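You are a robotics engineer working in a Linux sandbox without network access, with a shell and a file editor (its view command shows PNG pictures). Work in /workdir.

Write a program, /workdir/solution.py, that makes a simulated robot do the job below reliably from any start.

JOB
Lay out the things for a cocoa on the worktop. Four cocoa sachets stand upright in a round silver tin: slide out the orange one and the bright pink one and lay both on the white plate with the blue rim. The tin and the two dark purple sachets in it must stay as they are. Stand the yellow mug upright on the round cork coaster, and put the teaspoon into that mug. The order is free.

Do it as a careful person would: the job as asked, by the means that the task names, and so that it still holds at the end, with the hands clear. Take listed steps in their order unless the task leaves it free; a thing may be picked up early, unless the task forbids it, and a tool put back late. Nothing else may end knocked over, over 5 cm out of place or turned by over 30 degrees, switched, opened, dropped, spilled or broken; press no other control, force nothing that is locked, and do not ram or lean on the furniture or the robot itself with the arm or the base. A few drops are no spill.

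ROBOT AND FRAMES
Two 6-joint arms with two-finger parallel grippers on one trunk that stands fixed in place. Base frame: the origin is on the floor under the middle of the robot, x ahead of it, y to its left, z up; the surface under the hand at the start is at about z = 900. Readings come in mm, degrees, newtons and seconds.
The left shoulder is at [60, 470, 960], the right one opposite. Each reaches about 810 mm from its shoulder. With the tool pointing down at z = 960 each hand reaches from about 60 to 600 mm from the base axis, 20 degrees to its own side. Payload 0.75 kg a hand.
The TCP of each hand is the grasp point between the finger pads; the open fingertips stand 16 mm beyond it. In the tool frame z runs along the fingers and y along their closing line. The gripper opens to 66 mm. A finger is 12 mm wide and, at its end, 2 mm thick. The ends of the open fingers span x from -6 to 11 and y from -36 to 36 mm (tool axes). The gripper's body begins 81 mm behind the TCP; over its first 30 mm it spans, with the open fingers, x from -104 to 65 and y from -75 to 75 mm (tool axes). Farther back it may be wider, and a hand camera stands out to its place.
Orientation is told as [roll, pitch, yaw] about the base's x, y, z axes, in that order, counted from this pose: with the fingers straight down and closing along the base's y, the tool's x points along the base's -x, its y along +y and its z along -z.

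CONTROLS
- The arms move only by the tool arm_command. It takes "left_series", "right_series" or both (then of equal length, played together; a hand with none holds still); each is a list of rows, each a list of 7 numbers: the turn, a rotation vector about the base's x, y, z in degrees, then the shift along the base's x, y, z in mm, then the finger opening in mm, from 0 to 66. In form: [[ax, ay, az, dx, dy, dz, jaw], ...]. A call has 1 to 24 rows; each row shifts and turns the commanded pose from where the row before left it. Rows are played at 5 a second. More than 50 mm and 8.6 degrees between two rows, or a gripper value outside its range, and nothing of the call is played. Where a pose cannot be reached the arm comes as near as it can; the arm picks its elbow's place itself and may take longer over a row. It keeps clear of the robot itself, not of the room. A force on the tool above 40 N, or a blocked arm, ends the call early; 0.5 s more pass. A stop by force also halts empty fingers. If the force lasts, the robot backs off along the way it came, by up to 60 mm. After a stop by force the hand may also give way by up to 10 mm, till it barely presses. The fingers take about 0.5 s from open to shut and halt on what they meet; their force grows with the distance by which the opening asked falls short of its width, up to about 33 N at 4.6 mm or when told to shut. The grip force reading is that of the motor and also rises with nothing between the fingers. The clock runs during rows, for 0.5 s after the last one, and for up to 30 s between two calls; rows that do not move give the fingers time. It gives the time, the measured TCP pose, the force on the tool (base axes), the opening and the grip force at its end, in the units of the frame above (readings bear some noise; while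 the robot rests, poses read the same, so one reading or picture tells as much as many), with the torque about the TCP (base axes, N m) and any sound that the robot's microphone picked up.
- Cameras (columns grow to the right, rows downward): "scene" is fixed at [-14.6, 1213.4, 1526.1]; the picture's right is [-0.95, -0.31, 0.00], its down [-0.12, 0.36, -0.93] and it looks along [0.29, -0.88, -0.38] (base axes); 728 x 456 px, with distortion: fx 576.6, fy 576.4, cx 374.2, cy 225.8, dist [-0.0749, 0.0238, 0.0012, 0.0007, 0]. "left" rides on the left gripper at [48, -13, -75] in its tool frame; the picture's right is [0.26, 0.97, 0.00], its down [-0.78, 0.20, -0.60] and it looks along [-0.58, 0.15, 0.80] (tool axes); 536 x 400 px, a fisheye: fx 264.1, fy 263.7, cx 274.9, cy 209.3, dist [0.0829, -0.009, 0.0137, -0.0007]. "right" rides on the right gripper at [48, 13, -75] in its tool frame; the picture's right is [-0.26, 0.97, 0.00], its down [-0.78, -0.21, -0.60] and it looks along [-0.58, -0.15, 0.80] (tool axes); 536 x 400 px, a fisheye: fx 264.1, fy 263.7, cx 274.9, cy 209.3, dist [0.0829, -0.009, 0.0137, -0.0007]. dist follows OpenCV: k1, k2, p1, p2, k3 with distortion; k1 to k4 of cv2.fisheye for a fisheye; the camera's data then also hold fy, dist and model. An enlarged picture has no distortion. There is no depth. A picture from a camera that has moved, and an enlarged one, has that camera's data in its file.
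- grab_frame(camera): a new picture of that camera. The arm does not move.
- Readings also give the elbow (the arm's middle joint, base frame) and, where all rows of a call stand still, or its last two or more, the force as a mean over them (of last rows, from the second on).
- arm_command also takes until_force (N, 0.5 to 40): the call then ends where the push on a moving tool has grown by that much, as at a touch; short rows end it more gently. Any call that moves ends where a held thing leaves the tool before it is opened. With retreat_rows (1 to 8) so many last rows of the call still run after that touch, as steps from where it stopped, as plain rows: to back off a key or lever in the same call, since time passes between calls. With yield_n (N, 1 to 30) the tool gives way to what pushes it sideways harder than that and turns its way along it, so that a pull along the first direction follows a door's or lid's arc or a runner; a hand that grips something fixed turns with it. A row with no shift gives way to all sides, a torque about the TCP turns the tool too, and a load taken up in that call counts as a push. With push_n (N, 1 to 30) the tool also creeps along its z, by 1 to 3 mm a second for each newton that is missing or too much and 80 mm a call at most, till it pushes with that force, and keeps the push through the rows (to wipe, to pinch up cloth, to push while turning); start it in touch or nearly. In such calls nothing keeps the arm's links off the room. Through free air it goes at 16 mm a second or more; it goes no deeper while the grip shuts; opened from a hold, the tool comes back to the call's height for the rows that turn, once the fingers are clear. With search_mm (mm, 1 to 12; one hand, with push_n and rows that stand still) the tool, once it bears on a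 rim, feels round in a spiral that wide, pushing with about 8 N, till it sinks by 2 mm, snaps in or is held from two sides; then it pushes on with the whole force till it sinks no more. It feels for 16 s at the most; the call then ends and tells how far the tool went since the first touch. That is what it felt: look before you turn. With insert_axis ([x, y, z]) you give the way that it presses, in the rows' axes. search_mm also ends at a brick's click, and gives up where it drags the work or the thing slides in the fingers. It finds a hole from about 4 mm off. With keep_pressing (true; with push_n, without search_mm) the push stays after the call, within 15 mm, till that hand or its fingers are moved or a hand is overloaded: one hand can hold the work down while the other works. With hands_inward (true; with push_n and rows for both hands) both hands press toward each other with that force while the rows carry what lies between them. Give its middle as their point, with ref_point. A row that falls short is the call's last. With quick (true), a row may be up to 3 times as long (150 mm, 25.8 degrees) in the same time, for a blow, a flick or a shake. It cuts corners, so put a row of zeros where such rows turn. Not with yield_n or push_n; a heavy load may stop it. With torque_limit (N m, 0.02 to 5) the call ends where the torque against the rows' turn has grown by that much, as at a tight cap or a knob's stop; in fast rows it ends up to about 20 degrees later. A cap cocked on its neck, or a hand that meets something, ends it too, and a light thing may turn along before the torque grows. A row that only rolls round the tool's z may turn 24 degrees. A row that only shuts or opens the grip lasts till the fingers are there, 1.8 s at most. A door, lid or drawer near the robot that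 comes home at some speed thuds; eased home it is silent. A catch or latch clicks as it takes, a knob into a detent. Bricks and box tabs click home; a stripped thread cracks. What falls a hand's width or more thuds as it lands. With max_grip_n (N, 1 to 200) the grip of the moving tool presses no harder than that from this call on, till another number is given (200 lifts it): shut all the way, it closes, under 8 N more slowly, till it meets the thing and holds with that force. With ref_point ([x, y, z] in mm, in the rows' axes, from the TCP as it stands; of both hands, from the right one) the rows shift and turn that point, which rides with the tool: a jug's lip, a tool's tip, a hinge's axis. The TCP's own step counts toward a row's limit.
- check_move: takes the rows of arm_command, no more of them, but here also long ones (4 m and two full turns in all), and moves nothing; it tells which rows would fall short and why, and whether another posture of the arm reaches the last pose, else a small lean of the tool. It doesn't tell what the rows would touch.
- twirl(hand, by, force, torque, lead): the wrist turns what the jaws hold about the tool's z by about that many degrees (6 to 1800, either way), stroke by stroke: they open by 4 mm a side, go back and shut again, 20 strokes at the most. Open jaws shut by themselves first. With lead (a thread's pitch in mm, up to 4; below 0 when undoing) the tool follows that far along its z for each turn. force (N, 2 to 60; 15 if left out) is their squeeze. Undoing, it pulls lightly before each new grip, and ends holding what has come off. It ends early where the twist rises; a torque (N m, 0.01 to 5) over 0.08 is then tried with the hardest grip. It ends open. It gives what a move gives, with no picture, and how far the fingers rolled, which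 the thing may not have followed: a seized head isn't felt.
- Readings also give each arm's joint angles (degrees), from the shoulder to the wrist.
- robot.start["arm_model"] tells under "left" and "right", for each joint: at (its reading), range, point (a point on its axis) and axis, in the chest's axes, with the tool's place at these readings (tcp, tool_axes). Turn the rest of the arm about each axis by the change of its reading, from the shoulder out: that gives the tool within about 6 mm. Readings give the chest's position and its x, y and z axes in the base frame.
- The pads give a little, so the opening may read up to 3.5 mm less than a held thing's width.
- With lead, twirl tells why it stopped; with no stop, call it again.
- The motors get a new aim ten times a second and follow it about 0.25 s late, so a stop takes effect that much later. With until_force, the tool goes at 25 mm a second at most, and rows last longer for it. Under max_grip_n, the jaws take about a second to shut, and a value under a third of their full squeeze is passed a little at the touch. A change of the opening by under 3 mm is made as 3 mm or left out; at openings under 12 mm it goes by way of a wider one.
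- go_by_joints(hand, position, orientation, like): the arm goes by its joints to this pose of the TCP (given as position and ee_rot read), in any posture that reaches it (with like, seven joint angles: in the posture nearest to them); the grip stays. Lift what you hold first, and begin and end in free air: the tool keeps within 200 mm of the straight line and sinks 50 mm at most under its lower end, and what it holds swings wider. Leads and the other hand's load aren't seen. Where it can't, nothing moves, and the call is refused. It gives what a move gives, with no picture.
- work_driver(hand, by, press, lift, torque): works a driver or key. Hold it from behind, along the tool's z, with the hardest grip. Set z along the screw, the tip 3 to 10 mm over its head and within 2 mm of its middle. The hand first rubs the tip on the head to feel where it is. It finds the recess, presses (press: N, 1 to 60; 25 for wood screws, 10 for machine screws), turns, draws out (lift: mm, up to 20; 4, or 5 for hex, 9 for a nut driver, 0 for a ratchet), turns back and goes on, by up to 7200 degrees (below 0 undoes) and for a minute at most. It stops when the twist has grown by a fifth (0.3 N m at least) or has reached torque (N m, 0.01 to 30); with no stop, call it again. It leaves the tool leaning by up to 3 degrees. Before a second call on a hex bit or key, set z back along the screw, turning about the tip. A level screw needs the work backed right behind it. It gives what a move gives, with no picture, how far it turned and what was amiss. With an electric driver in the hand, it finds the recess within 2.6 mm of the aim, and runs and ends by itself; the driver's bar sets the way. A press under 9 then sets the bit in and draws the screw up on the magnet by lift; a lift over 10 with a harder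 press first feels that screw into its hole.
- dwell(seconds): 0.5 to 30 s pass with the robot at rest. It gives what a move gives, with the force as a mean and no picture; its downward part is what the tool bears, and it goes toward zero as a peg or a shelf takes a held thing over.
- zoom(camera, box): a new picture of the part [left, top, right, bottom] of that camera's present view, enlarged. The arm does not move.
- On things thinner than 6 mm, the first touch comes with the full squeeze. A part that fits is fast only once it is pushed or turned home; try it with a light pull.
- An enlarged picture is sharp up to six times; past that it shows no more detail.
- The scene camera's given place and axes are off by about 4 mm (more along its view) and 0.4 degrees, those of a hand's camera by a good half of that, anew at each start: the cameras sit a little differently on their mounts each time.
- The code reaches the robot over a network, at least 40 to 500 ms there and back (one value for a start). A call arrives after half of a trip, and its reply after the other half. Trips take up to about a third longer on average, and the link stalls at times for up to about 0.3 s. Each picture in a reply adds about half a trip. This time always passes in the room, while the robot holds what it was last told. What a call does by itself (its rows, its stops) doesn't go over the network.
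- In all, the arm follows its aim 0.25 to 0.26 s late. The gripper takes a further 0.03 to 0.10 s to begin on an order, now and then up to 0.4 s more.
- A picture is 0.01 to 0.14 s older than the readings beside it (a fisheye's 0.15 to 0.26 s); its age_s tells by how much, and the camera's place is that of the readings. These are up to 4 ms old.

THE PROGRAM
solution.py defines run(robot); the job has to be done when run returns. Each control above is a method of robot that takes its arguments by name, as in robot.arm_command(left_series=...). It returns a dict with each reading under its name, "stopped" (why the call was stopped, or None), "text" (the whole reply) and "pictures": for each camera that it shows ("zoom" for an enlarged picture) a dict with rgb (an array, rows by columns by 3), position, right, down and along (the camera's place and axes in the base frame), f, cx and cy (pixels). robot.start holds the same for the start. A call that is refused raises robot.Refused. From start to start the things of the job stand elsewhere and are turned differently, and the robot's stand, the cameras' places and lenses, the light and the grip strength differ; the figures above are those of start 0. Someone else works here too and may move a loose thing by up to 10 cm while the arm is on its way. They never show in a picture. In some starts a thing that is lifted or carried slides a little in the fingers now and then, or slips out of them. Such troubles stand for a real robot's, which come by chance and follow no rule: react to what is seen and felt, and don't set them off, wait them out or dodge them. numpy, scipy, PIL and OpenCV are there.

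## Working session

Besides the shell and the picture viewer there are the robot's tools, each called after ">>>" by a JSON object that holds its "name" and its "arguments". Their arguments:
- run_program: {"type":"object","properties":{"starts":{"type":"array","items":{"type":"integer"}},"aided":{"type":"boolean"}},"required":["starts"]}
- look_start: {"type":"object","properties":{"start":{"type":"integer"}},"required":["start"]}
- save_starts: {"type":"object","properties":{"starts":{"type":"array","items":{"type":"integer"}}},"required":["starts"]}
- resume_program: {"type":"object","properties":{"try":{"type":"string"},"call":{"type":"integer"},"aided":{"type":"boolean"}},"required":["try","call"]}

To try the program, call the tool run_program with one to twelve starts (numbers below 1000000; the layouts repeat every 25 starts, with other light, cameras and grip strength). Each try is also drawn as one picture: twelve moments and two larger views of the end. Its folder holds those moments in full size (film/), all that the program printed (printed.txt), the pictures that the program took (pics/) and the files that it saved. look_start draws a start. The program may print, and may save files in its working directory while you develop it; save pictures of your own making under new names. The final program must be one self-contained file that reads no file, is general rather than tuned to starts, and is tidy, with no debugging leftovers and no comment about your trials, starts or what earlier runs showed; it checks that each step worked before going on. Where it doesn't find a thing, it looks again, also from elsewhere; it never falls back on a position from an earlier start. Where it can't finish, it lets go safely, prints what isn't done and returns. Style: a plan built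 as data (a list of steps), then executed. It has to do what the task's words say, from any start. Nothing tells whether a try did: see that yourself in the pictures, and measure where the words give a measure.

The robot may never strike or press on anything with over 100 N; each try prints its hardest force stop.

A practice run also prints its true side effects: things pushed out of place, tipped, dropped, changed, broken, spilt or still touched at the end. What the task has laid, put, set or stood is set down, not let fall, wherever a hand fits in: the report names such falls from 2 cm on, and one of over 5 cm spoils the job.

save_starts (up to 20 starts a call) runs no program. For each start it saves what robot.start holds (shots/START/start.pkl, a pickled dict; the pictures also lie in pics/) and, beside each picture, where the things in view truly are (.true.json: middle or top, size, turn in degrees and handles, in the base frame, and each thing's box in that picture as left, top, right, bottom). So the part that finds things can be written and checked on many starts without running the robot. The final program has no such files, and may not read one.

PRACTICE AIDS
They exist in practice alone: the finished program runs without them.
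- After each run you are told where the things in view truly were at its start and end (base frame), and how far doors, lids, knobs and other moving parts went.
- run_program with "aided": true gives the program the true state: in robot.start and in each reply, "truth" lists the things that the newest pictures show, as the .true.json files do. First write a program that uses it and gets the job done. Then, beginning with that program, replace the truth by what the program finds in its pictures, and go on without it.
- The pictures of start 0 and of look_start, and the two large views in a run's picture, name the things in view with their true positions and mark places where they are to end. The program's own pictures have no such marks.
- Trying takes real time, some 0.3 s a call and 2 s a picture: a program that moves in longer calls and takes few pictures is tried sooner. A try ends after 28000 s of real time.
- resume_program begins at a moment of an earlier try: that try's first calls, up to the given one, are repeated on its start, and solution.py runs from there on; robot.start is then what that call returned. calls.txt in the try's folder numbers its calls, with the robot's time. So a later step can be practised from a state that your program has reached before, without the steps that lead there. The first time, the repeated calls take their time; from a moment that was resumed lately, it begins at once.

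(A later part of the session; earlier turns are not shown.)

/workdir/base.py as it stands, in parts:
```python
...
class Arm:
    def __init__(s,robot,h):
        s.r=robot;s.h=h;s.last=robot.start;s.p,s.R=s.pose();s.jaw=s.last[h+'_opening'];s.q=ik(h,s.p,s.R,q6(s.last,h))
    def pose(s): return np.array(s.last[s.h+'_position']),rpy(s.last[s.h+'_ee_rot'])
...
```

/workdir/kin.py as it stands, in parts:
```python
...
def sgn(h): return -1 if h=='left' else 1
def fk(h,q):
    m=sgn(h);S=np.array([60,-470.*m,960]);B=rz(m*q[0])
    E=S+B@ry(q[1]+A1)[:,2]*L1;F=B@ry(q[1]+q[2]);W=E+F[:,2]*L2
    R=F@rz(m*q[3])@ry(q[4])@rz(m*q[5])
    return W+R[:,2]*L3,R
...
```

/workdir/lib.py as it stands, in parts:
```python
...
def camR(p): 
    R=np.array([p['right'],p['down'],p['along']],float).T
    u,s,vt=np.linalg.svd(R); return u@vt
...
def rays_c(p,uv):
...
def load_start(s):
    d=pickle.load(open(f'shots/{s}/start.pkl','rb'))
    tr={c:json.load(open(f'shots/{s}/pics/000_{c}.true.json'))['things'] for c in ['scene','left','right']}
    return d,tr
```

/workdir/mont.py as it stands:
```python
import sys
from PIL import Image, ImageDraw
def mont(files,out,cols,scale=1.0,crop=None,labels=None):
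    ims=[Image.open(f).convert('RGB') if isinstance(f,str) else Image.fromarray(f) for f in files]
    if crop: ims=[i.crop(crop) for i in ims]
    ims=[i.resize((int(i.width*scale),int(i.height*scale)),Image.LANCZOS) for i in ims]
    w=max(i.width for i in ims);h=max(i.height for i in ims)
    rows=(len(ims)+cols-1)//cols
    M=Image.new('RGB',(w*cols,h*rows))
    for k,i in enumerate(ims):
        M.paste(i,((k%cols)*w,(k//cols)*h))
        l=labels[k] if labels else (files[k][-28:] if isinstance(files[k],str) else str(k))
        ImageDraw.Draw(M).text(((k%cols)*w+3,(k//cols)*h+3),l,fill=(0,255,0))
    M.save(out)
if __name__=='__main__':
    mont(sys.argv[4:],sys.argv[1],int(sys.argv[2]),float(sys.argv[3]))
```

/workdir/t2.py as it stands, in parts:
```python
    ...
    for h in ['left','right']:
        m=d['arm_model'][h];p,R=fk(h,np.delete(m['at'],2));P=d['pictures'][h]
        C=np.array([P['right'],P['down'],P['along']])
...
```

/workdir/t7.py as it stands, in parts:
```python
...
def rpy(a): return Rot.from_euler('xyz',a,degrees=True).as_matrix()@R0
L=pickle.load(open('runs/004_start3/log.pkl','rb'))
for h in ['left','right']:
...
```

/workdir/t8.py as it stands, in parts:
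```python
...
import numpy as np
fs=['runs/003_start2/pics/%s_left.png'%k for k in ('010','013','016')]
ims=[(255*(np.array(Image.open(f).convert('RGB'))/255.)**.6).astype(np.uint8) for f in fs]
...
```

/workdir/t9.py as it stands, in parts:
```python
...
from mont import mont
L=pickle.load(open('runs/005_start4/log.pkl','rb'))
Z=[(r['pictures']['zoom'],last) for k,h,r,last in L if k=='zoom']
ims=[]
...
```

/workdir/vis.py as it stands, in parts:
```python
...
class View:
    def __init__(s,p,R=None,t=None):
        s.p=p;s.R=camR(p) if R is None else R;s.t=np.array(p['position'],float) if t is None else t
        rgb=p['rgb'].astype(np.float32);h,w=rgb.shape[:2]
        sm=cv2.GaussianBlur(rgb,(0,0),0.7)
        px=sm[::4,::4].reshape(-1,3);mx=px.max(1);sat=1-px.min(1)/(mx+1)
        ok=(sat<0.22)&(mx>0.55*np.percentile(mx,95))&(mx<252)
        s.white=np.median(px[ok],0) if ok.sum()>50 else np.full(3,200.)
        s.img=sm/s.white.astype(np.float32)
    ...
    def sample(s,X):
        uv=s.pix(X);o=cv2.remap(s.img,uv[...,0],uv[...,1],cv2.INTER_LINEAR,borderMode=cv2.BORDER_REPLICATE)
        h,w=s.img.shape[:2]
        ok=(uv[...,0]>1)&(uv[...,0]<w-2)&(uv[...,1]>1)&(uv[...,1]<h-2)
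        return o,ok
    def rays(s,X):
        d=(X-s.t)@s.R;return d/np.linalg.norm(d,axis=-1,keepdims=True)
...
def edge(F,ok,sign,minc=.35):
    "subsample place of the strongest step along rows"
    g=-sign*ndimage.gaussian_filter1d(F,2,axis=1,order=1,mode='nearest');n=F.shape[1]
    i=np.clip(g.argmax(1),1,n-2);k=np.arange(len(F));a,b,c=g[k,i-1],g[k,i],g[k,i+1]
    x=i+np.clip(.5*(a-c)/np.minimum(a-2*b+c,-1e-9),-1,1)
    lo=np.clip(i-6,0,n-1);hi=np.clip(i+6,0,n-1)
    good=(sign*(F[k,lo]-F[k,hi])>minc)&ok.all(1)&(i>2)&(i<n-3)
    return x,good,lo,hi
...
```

View /workdir/v/a.png

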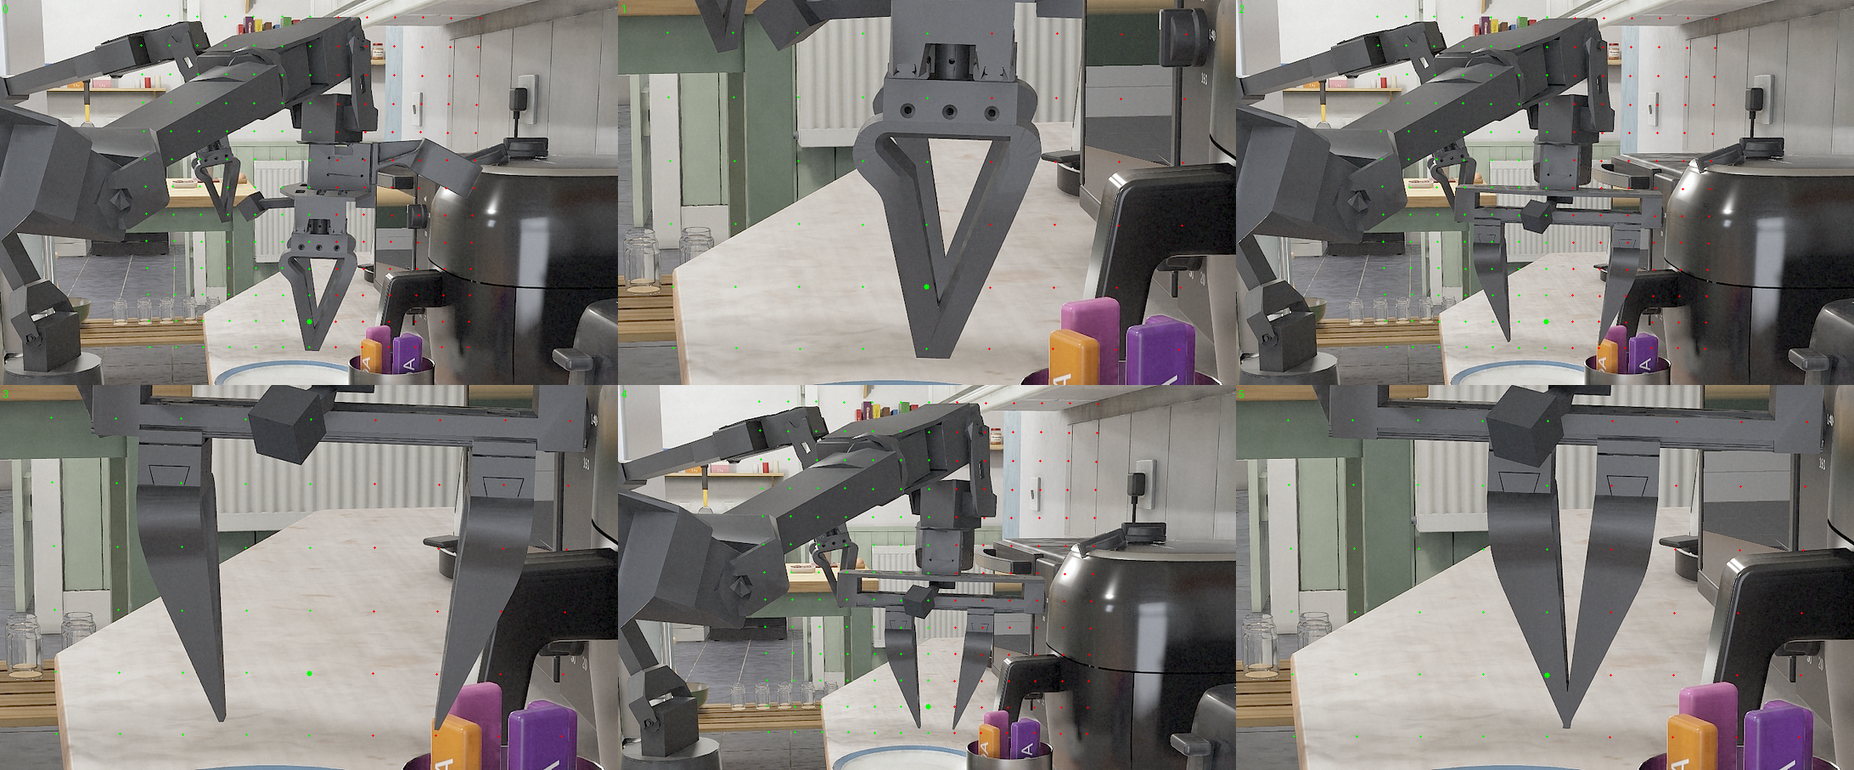

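View /workdir/v/b.png

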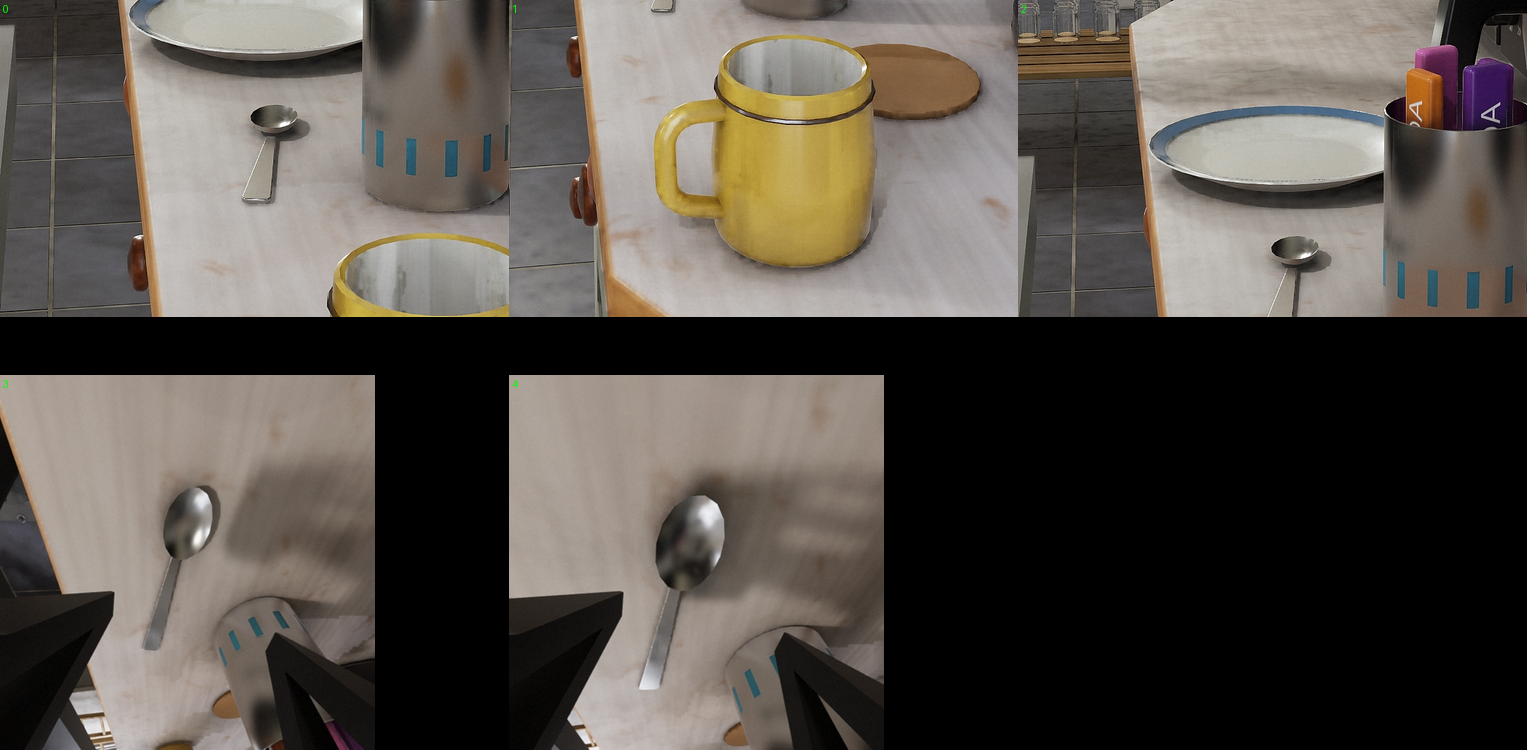

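```bash
cd /workdir; cat > t10.py <<'E'
from vis import *
from kin import *
from scipy.optimize import least_squares
from mont import mont
np.set_printoptions(precision=2,suppress=True,linewidth=200)
def camnom(h):
    m=sgn(h);C=np.array([[-.2566*m,.9665,0],[-.7755,-.206*m,-.597],[-.577,-.153*m,.802]]).T
    u,s,vt=np.linalg.svd(C);return u@vt,np.array([47.6,12.7*m,-75.])
def lines(g,jaw):
    xa,xb,zt,y0,dxa,dyi,dxb,dyo,th=g;out=[]
    for s in (-1,1):
        y=jaw/2+y0
        out+=[(np.array([xa,s*y,zt]),np.array([dxa,s*dyi,-1]),(3,25),np.array([-1,-s*.5,0])),(np.array([xa,s*y,zt]),np.array([1.,0,0]),(2.5,xb-xa-2.5),np.array([0,-s,0.])),(np.array([xb,s*(y+th),zt]),np.array([dxb,s*dyo,-1]),(3,25),np.array([1,0,1.]))]
    return out
g0=np.array([-4,7,16,0,-.38,.09,.3,.38,1.5])
def find(p,h,jaw,g,dt,w):
    Rc,tc=camnom(h);tc=tc+dt;v=View(p,Rc,tc);O=[]
    for k,(a,d,(l0,l1),o) in enumerate(lines(g,jaw)):
        if jaw<30 and k%3<2 and (k//3*2-1)==sgn(h): continue
        P=a+d*np.linspace(l0,l1,12)[:,None];m=np.cross(d,P-tc);m/=np.linalg.norm(m,axis=1,keepdims=True);m*=np.sign(m@o)[:,None]
        t=np.linspace(-w,w,41);X=P[:,None]+m[:,None]*t[:,None];im,ok=v.sample(X)
        x,good,lo,hi=edge(np.minimum(im.mean(-1),1),ok,-1,.3)
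        E=P+m*np.interp(x,np.arange(41),t)[:,None]
        O.append((k,v.rays(E[good])))
    return O
def res(O,h,jaw,g,dt):
    Rc,tc=camnom(h);tc=tc+dt;Ls=lines(g,jaw);out=[]
    for k,r in O:
        a,d=Ls[k][:2];n=np.cross(d,a-tc);n/=np.linalg.norm(n);out.append(r@Rc.T@n*264)
    return np.concatenate(out)
data=[];gi=0;rep=[]
for s in range(25):
    d,tr=load_start(s)
    for h in ('left','right'):
        P=d['pictures'][h];data.append((P,h,66,gi));gi+=1
        p,R=fk(h,np.delete(d['arm_model'][h]['at'],2));rep.append((P['position']-p)@R-camnom(h)[1])
for run,st in (('005_start4',4),('003_start2',2),('004_start3',3)):
    for e in pickle.load(open(f'runs/{run}/log.pkl','rb')):
        if e[0]=='move': last=e[2]
        if e[0]=='grab' and last[e[1]+'_opening']>15: data.append((e[2]['pictures'][e[1]],e[1],last[e[1]+'_opening'],st*2+(e[1]=='right')))
x=np.r_[g0,np.zeros(3*gi)]
for w,c in ((7,5),(4,1),(2.5,.5)):
    obs=[find(p,h,j,x[:9],x[9+3*i:][:3],w) for p,h,j,i in data]
    from scipy.sparse import lil_matrix
    f=lambda x:np.r_[np.concatenate([res(O,h,j,x[:9],x[9+3*i:][:3]) for O,(p,h,j,i) in zip(obs,data)]),x[9:]/2*.5,(x[:9]-g0)/[3,3,3,1,.2,.1,.2,.1,1]]
    n=[sum(len(r) for k,r in O) for O in obs];S=lil_matrix((sum(n)+len(x),len(x)));o=0
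    for k,(p,h,j,i) in zip(n,data): S[o:o+k,:9]=1;S[o:o+k,9+3*i:12+3*i]=1;o+=k
    for k in range(3*gi): S[o+k,9+k]=1
    for k in range(9): S[o+3*gi+k,k]=1
    x=least_squares(f,x,loss='soft_l1',f_scale=c,jac_sparsity=S,max_nfev=30).x
    print(x[:9],np.median(np.abs(f(x)[:sum(n)])),np.mean(n))
dt=x[9:].reshape(-1,3);print('mean',dt[::2].mean(0),dt[1::2].mean(0),'std',dt.std(0))
for i in range(12): print(i//2,dt[i],rep[i])
E
python3 t10.py
```

```text
[-2.05  7.86 16.37  0.11 -0.34  0.07  0.17  0.54  2.06] 0.40371442431609417 65.67045454545455
[-1.67  7.76 16.07 -0.1  -0.36  0.09  0.2   0.44  2.84] 0.18257925496366167 64.45454545454545
[-1.73  7.72 16.17 -0.07 -0.36  0.1   0.21  0.41  2.87] 0.15525523164564206 63.65909090909091
mean [-0.27  0.08 -0.11] [ 0.14 -0.19  0.1 ] std [1.94 1.37 2.27]
0 [ 1.22 -1.56 -2.25] [0.14 1.2  0.68]
0 [ 2.63 -2.3  -4.44] [ 0.09 -0.17 -0.49]
1 [ 3.23 -1.47 -3.41] [-0.16  0.79  0.62]
1 [ 0.21  0.88 -4.38] [ 0.02 -0.11 -0.32]
2 [-2.78  3.7   1.04] [-0.58 -0.83  0.48]
2 [0.19 1.62 0.06] [-0.02 -0.11 -0.59]
3 [-5.6   0.83  2.55] [0.1  0.92 0.54]
3 [-2.18 -0.45  2.49] [ 0.08 -0.22 -0.37]
4 [ 0.22  0.71 -0.94] [-0.45 -1.14  0.53]
4 [-1.34  0.19 -1.62] [-0.11 -0.26 -0.59]
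5 [-0.64  0.73  1.08] [-0.55 -0.82  0.61]
5 [-3.55 -0.41  2.48] [ 0.3  -0.07 -0.66]
```

```bash
cd /workdir; df -h . | tail -1; cat > t11.py <<'E'
from lib import *
from kin import *
np.set_printoptions(precision=2,suppress=True,linewidth=200)
R0=np.diag([-1.,1,-1])
def rpy(a): return Rot.from_euler('xyz',a,degrees=True).as_matrix()@R0
L=pickle.load(open('runs/004_start3/log.pkl','rb'))
for k,h,r,last in L:
    if k=='grab':
        P=r['pictures'][h];p=np.array(last[h+'_position']);R=rpy(last[h+'_ee_rot'])
        print(h,(P['position']-p)@R,Rot.from_matrix(R.T@camR(P)).as_rotvec(degrees=True),end=' | ')
print()
def tri(obs):
    A=np.zeros((3,3));b=np.zeros(3)
    for s,uv in obs:
        P=load_start(s)[0]['pictures']['scene'];d=camR(P)@rays_c(P,uv)[0];M=np.eye(3)-np.outer(d,d);A+=M;b+=M@P['position']
    return np.linalg.solve(A,b)
print(tri([(4,(548,29)),(9,(398,38)),(5,(392,88))]))
print(open('runs/005_start4/calls.txt').read()[:200])
E
python3 t11.py
```

```text
/dev/vda        252G  1.5G   80G   2% /
left [ 48.6  -12.22 -74.8 ] [-31.13 -24.03  72.42] | left [ 48.66 -12.99 -74.59] [-31.17 -23.92  72.38] | left [ 48.79 -12.74 -74.6 ] [-31.17 -24.02  72.45] | left [ 48.14 -13.65 -74.96] [-31.14 -23.93  72.41] | left [ 46.65 -13.14 -75.15] [-31.13 -23.93  72.41] | left [ 47.07 -13.07 -75.07] [-31.12 -24.    72.38] | left [ 46.71 -13.03 -75.34] [-31.12 -23.95  72.43] | left [ 46.47 -12.93 -75.02] [-31.13 -23.95  72.37] | left [ 46.86 -13.35 -75.11] [-31.15 -23.89  72.46] | left [ 46.86 -12.62 -75.36] [-31.07 -24.02  72.45] | left [ 46.36 -12.86 -75.15] [-31.08 -23.96  72.38] | left [ 48.41 -13.31 -74.85] [-31.19 -23.96  72.41] | left [ 48.53 -12.09 -75.19] [-31.17 -23.96  72.41] | left [ 47.32 -11.36 -75.19] [-31.12 -23.98  72.36] | left [ 46.97 -12.87 -75.28] [-31.09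 -23.95  72.38] | right [ 47.81  12.76 -75.62] [-25.67 -33.37 100.74] | right [ 47.42  12.79 -75.39] [-25.67 -33.36 100.8 ] | right [ 47.55  12.37 -75.33] [-25.7  -33.35 100.82] | right [ 47.73  12.6  -75.37] [-25.64 -33.35 100.78] | right [ 47.73  12.63 -74.95] [-25.7  -33.38 100.71] | right [ 48.16  12.89 -75.74] [-25.66 -33.41 100.77] | right [ 48.14  12.46 -75.16] [-25.62 -33.39 100.7 ] | right [ 47.82  12.14 -75.51] [-25.69 -33.32 100.76] | right [ 47.65  12.57 -75.37] [-25.7  -33.33 100.78] | right [ 47.7   12.88 -75.53] [-25.65 -33.42 100.74] | right [ 48.01  12.65 -75.48] [-25.67 -33.34 100.82] | 
[ 565.1  -130.5  1378.77]
1 2.0 s go_by_joints
2 2.1 s zoom
3 2.3 s zoom
4 2.5 s zoom
5 3.6 s go_by_joints
6 5.1 s arm_command
7 5.2 s zoom
8 5.4 s zoom
9 9.1 s arm_command
10 9.2 s zoom
11 9.4 s zoom
12 11.1 s arm_command
13 
```

```bash
cd /workdir && ls -la && cat kin.py && cat lib.py && cat base.py
```

```text
total 312
drwxr-xr-x  7 agent agent   4096 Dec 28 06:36 .
drwxr-xr-x 22 root  root    4096 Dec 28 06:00 ..
-rw-r--r--  1 agent agent   4591 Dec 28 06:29 base.py
-rw-r--r--  1 agent agent   2394 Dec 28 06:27 kin.py
-rw-r--r--  1 agent agent   1750 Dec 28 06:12 lib.py
-rw-r--r--  1 agent agent    824 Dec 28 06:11 mont.py
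-rw-r--r--  1 agent agent 204180 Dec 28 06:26 obs4.pkl
drwxr-xr-x  2 agent agent   4096 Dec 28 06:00 pics
drwxr-xr-x  5 agent agent   4096 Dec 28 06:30 runs
drwxr-xr-x 27 agent agent   4096 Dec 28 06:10 shots
-rw-r--r--  1 agent agent   6719 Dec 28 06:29 solution.py
drwxr-xr-x  3 agent agent   4096 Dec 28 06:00 start0
-rw-r--r--  1 agent agent    995 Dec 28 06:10 summ.py
-rw-r--r--  1 agent agent   1010 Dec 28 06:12 t1.py
-rw-r--r--  1 agent agent   2913 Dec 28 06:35 t10.py
-rw-r--r--  1 agent agent    808 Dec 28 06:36 t11.py
-rw-r--r--  1 agent agent   1046 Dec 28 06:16 t2.py
-rw-r--r--  1 agent agent    858 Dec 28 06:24 t3.py
-rw-r--r--  1 agent agent    176 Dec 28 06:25 t4.py
-rw-r--r--  1 agent agent    635 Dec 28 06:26 t5.py
-rw-r--r--  1 agent agent   3253 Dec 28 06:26 t6.py
-rw-r--r--  1 agent agent   1066 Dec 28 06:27 t7.py
-rw-r--r--  1 agent agent    274 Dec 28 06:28 t8.py
-rw-r--r--  1 agent agent    786 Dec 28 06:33 t9.py
drwxr-xr-x  2 agent agent   4096 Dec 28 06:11 v
-rw-r--r--  1 agent agent   5692 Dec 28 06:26 vis.py
import numpy as np
from scipy.spatial.transform import Rotation as Rot
D=np.pi/180
def rz(a): c,s=np.cos(a*D),np.sin(a*D);return np.array([[c,-s,0],[s,c,0],[0,0,1]])
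def ry(a): c,s=np.cos(a*D),np.sin(a*D);return np.array([[c,0,s],[0,1,0],[-s,0,c]])
def rx(a): c,s=np.cos(a*D),np.sin(a*D);return np.array([[1,0,0],[0,c,-s],[0,s,c]])
L1,A1,L2,L3=305.85,11.22,300.0,199.75
LO=np.array([-175,-104,2,-175,-105,-175.]);HI=np.array([175,70,178,175,126,175.])
def sgn(h): return -1 if h=='left' else 1
def fk(h,q):
    m=sgn(h);S=np.array([60,-470.*m,960]);B=rz(m*q[0])
    E=S+B@ry(q[1]+A1)[:,2]*L1;F=B@ry(q[1]+q[2]);W=E+F[:,2]*L2
    R=F@rz(m*q[3])@ry(q[4])@rz(m*q[5])
    return W+R[:,2]*L3,R
def ik(h,p,R,near=None):
    m=sgn(h);S=np.array([60,-470.*m,960]);w=p-R[:,2]*L3-S
    az=np.arctan2(w[1],w[0])/D;r=np.hypot(w[0],w[1]);d=np.linalg.norm(w)
    c=(d*d-L1*L1-L2*L2)/(2*L1*L2)
    if abs(c)>1: return None
    e=np.arccos(c);a=np.arctan2(r,w[2])-np.arctan2(L2*np.sin(e),L1+L2*c)
    q1=a/D-A1;q2=e/D+A1
    M=(rz(az)@ry(q1+q2)).T@R
    q4=np.arccos(np.clip(M[2,2],-1,1))/D;q3=np.arctan2(M[1,2],M[0,2])/D;q5=np.arctan2(M[2,1],-M[2,0])/D
    wrap=lambda x:(x+180)%360-180
    sols=[np.array([m*az,q1,q2,m*q3,q4,m*q5]),np.array([m*az,q1,q2,wrap(m*q3+180),-q4,wrap(m*q5+180)])]
    if near is None: return sols[0]
    for s in sols: s[[3,5]]=near[[3,5]]+wrap(s[[3,5]]-near[[3,5]])
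    return min(sols,key=lambda s:np.abs(s-near).sum())
def tool(az,tilt,roll=0):
    "fingers lean by tilt from straight down toward azimuth az; roll 0: camera beneath"
    return rz(az)@ry(180-tilt)@rz(roll)
def q6(r,h): return np.delete(np.array(r[h+'_joint angles']),2)
def jac(h,q):
    m=sgn(h);S=np.array([60,-470.*m,960]);B=rz(m*q[0])
    E=S+B@ry(q[1]+A1)[:,2]*L1;F=B@ry(q[1]+q[2]);W=E+F[:,2]*L2;G=F@rz(m*q[3])
    R=G@ry(q[4]);p=W+R[:,2]*L3
    ax=np.array([[0,0,m],B[:,1],B[:,1],m*F[:,2],G[:,1],m*R[:,2]]);pt=np.array([S,S,E,W,W,W])
    return np.r_[np.cross(ax,p-pt).T,ax.T]
def torques(h,q):
    def U(q):
        m=sgn(h);B=rz(m*q[0]);u=B@ry(q[1]+A1)[:,2];f=B@ry(q[1]+q[2])[:,2];p,R=fk(h,q)
        E=u*L1;W=E+f*L2
        return 9.81e-3*(0.8*(E*.65)[2]+0.74*(E+f*170)[2]+0.75*(W+R[:,2]*100-R[:,0]*12)[2])
    return np.array([(U(q+np.eye(6)[j]*.1)-U(q-np.eye(6)[j]*.1))/(.2*D) for j in range(6)])
def jtorque(h,r):
    return jac(h,q6(r,h)).T@np.r_[np.array(r[h+'_contact_force'])/1000,r[h+'_torque']]
import numpy as np, cv2, json, pickle
from scipy.spatial.transform import Rotation as Rot
def camR(p): 
    R=np.array([p['right'],p['down'],p['along']],float).T
    u,s,vt=np.linalg.svd(R); return u@vt
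def proj_c(p,X):
    X=np.atleast_2d(X).astype(float); f=p['f']; fy=p.get('fy',f); m=p.get('model'); d=p.get('dist')
    if m=='fisheye':
        r=np.hypot(X[:,0],X[:,1])+1e-12; t=np.arctan2(r,X[:,2])
        td=t*(1+d[0]*t**2+d[1]*t**4+d[2]*t**6+d[3]*t**8)
        x=X[:,0]/r*td;y=X[:,1]/r*td
    else:
        x=X[:,0]/X[:,2];y=X[:,1]/X[:,2]
        if m=='radial':
            r2=x*x+y*y;k=1+d[0]*r2+d[1]*r2**2+d[4]*r2**3
            x,y=x*k+2*d[2]*x*y+d[3]*(r2+2*x*x), y*k+d[2]*(r2+2*y*y)+2*d[3]*x*y
    return np.c_[f*x+p['cx'],fy*y+p['cy']]
def proj(p,X,R=None,t=None):
    R=camR(p) if R is None else R; t=np.array(p['position']) if t is None else t
    return proj_c(p,(np.atleast_2d(X)-t)@R)
def rays_c(p,uv):
    uv=np.atleast_2d(uv).astype(float); f=p['f']; fy=p.get('fy',f); m=p.get('model'); d=p.get('dist')
    x=(uv[:,0]-p['cx'])/f;y=(uv[:,1]-p['cy'])/fy
    if m=='fisheye':
        td=np.hypot(x,y)+1e-12;t=td.copy()
        for _ in range(8):
            t-=(t*(1+d[0]*t**2+d[1]*t**4+d[2]*t**6+d[3]*t**8)-td)/(1+3*d[0]*t**2+5*d[1]*t**4+7*d[2]*t**6+9*d[3]*t**8)
        return np.c_[x/td*np.sin(t),y/td*np.sin(t),np.cos(t)]
    if m=='radial':
        q=cv2.undistortPoints(np.c_[x,y].reshape(-1,1,2),np.eye(3),np.array(d,float)).reshape(-1,2);x,y=q.T
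    v=np.c_[x,y,np.ones_like(x)];return v/np.linalg.norm(v,axis=1,keepdims=True)
def load_start(s):
    d=pickle.load(open(f'shots/{s}/start.pkl','rb'))
    tr={c:json.load(open(f'shots/{s}/pics/000_{c}.true.json'))['things'] for c in ['scene','left','right']}
    return d,tr
import numpy as np
from scipy.spatial.transform import Rotation as Rot
D=np.pi/180
def rz(a): c,s=np.cos(a*D),np.sin(a*D);return np.array([[c,-s,0],[s,c,0],[0,0,1]])
def ry(a): c,s=np.cos(a*D),np.sin(a*D);return np.array([[c,0,s],[0,1,0],[-s,0,c]])
def rx(a): c,s=np.cos(a*D),np.sin(a*D);return np.array([[1,0,0],[0,c,-s],[0,s,c]])
L1,A1,L2,L3=305.85,11.22,300.0,199.75
LO=np.array([-175,-104,2,-175,-105,-175.]);HI=np.array([175,70,178,175,126,175.])
def sgn(h): return -1 if h=='left' else 1
def fk(h,q):
    m=sgn(h);S=np.array([60,-470.*m,960]);B=rz(m*q[0])
    E=S+B@ry(q[1]+A1)[:,2]*L1;F=B@ry(q[1]+q[2]);W=E+F[:,2]*L2
    R=F@rz(m*q[3])@ry(q[4])@rz(m*q[5])
    return W+R[:,2]*L3,R
def ik(h,p,R,near=None):
    m=sgn(h);S=np.array([60,-470.*m,960]);w=p-R[:,2]*L3-S
    az=np.arctan2(w[1],w[0])/D;r=np.hypot(w[0],w[1]);d=np.linalg.norm(w)
    c=(d*d-L1*L1-L2*L2)/(2*L1*L2)
    if abs(c)>1: return None
    e=np.arccos(c);a=np.arctan2(r,w[2])-np.arctan2(L2*np.sin(e),L1+L2*c)
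    q1=a/D-A1;q2=e/D+A1
    M=(rz(az)@ry(q1+q2)).T@R
    q4=np.arccos(np.clip(M[2,2],-1,1))/D;q3=np.arctan2(M[1,2],M[0,2])/D;q5=np.arctan2(M[2,1],-M[2,0])/D
    wrap=lambda x:(x+180)%360-180
    sols=[np.array([m*az,q1,q2,m*q3,q4,m*q5]),np.array([m*az,q1,q2,wrap(m*q3+180),-q4,wrap(m*q5+180)])]
    if near is None: return sols[0]
    for s in sols: s[[3,5]]=near[[3,5]]+wrap(s[[3,5]]-near[[3,5]])
    return min(sols,key=lambda s:np.abs(s-near).sum())
def tool(az,tilt,roll=0):
    "fingers lean by tilt from straight down toward azimuth az; roll 0: camera beneath"
    return rz(az)@ry(180-tilt)@rz(roll)
def q6(r,h): return np.delete(np.array(r[h+'_joint angles']),2)
def jac(h,q):
    m=sgn(h);S=np.array([60,-470.*m,960]);B=rz(m*q[0])
    E=S+B@ry(q[1]+A1)[:,2]*L1;F=B@ry(q[1]+q[2]);W=E+F[:,2]*L2;G=F@rz(m*q[3])
    R=G@ry(q[4]);p=W+R[:,2]*L3
    ax=np.array([[0,0,m],B[:,1],B[:,1],m*F[:,2],G[:,1],m*R[:,2]]);pt=np.array([S,S,E,W,W,W])
    return np.r_[np.cross(ax,p-pt).T,ax.T]
def torques(h,q):
    def U(q):
        m=sgn(h);B=rz(m*q[0]);u=B@ry(q[1]+A1)[:,2];f=B@ry(q[1]+q[2])[:,2];p,R=fk(h,q)
        E=u*L1;W=E+f*L2
        return 9.81e-3*(0.8*(E*.65)[2]+0.74*(E+f*170)[2]+0.75*(W+R[:,2]*100-R[:,0]*12)[2])
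    return np.array([(U(q+np.eye(6)[j]*.1)-U(q-np.eye(6)[j]*.1))/(.2*D) for j in range(6)])
def jtorque(h,r):
    return jac(h,q6(r,h)).T@np.r_[np.array(r[h+'_contact_force'])/1000,r[h+'_torque']]
import cv2, pickle, time
np.set_printoptions(precision=1,suppress=True,linewidth=200)
R0=np.diag([-1.,1,-1])
def rpy(a): return Rot.from_euler('xyz',a,degrees=True).as_matrix()@R0
LOG=[]
class Arm:
    def __init__(s,robot,h):
        s.r=robot;s.h=h;s.last=robot.start;s.p,s.R=s.pose();s.jaw=s.last[h+'_opening'];s.q=ik(h,s.p,s.R,q6(s.last,h))
    def pose(s): return np.array(s.last[s.h+'_position']),rpy(s.last[s.h+'_ee_rot'])
    def play(s,poses,jaw=None,hold=0,**kw):
        jaw=s.jaw if jaw is None else jaw;rows=[]
        for p,R in poses:
            rows.append([*map(float,Rot.from_matrix(R@s.R.T).as_rotvec(degrees=True)),*map(float,p-s.p),float(jaw)]);s.p,s.R=p,R
            s.q=ik(s.h,p,R,s.q)
        rows+=[[0,0,0,0,0,0,float(jaw)]]*hold;s.jaw=jaw;t=time.time()
        while rows:
            r=s.r.arm_command(**{s.h+'_series':rows[:24]},**kw);rows=rows[24:];s.last=r
            ex=[l for l in r['text'].split('\n') if not l.startswith(('left_','right_','chest','time')) and 'allow a turn' not in l]
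            if r['stopped'] or ex: print('STOP',r['stopped'],ex);break
        p,Q=s.pose()
        print(s.h,'cmd',s.p,'err',p-s.p,'qcmd',s.q,'qerr',np.round(ik(s.h,p,Q,s.q)-s.q,2).tolist(),'F',r[s.h+'_contact_force'],'open',r[s.h+'_opening'],'t',r['time'],'real %.1f'%(time.time()-t))
        LOG.append(('move',s.h,r,s.q.copy()))
        return r
    def joints(s,q,**kw):
        n=1
        while True:
            P=[fk(s.h,s.q+(q-s.q)*k/n) for k in range(n+1)]
            if all(np.linalg.norm(a[0]-b[0])<40 and Rot.from_matrix(a[1]@b[1].T).magnitude()<8*D for a,b in zip(P,P[1:])): break
            n+=1
        return s.play(P[1:],**kw)
    def go(s,p,R,**kw):
        q=ik(s.h,np.array(p,float),R)
        if q is None or (q<LO+3).any() or (q>HI-3).any(): print('unreachable',p,q);return None
        return s.joints(q,**kw)
    def line(s,d,n=1,**kw):
        return s.play([(s.p+np.array(d)*k/n,s.R) for k in range(1,n+1)],**kw)
    def grab(s,cam=None):
        r=s.r.grab_frame(camera=cam or s.h);LOG.append(('grab',s.h,r,s.last));return r
    def zoom(s,box,cam=None):
        r=s.r.zoom(camera=cam or s.h,box=box);LOG.append(('zoom',s.h,r,s.last));return r
```

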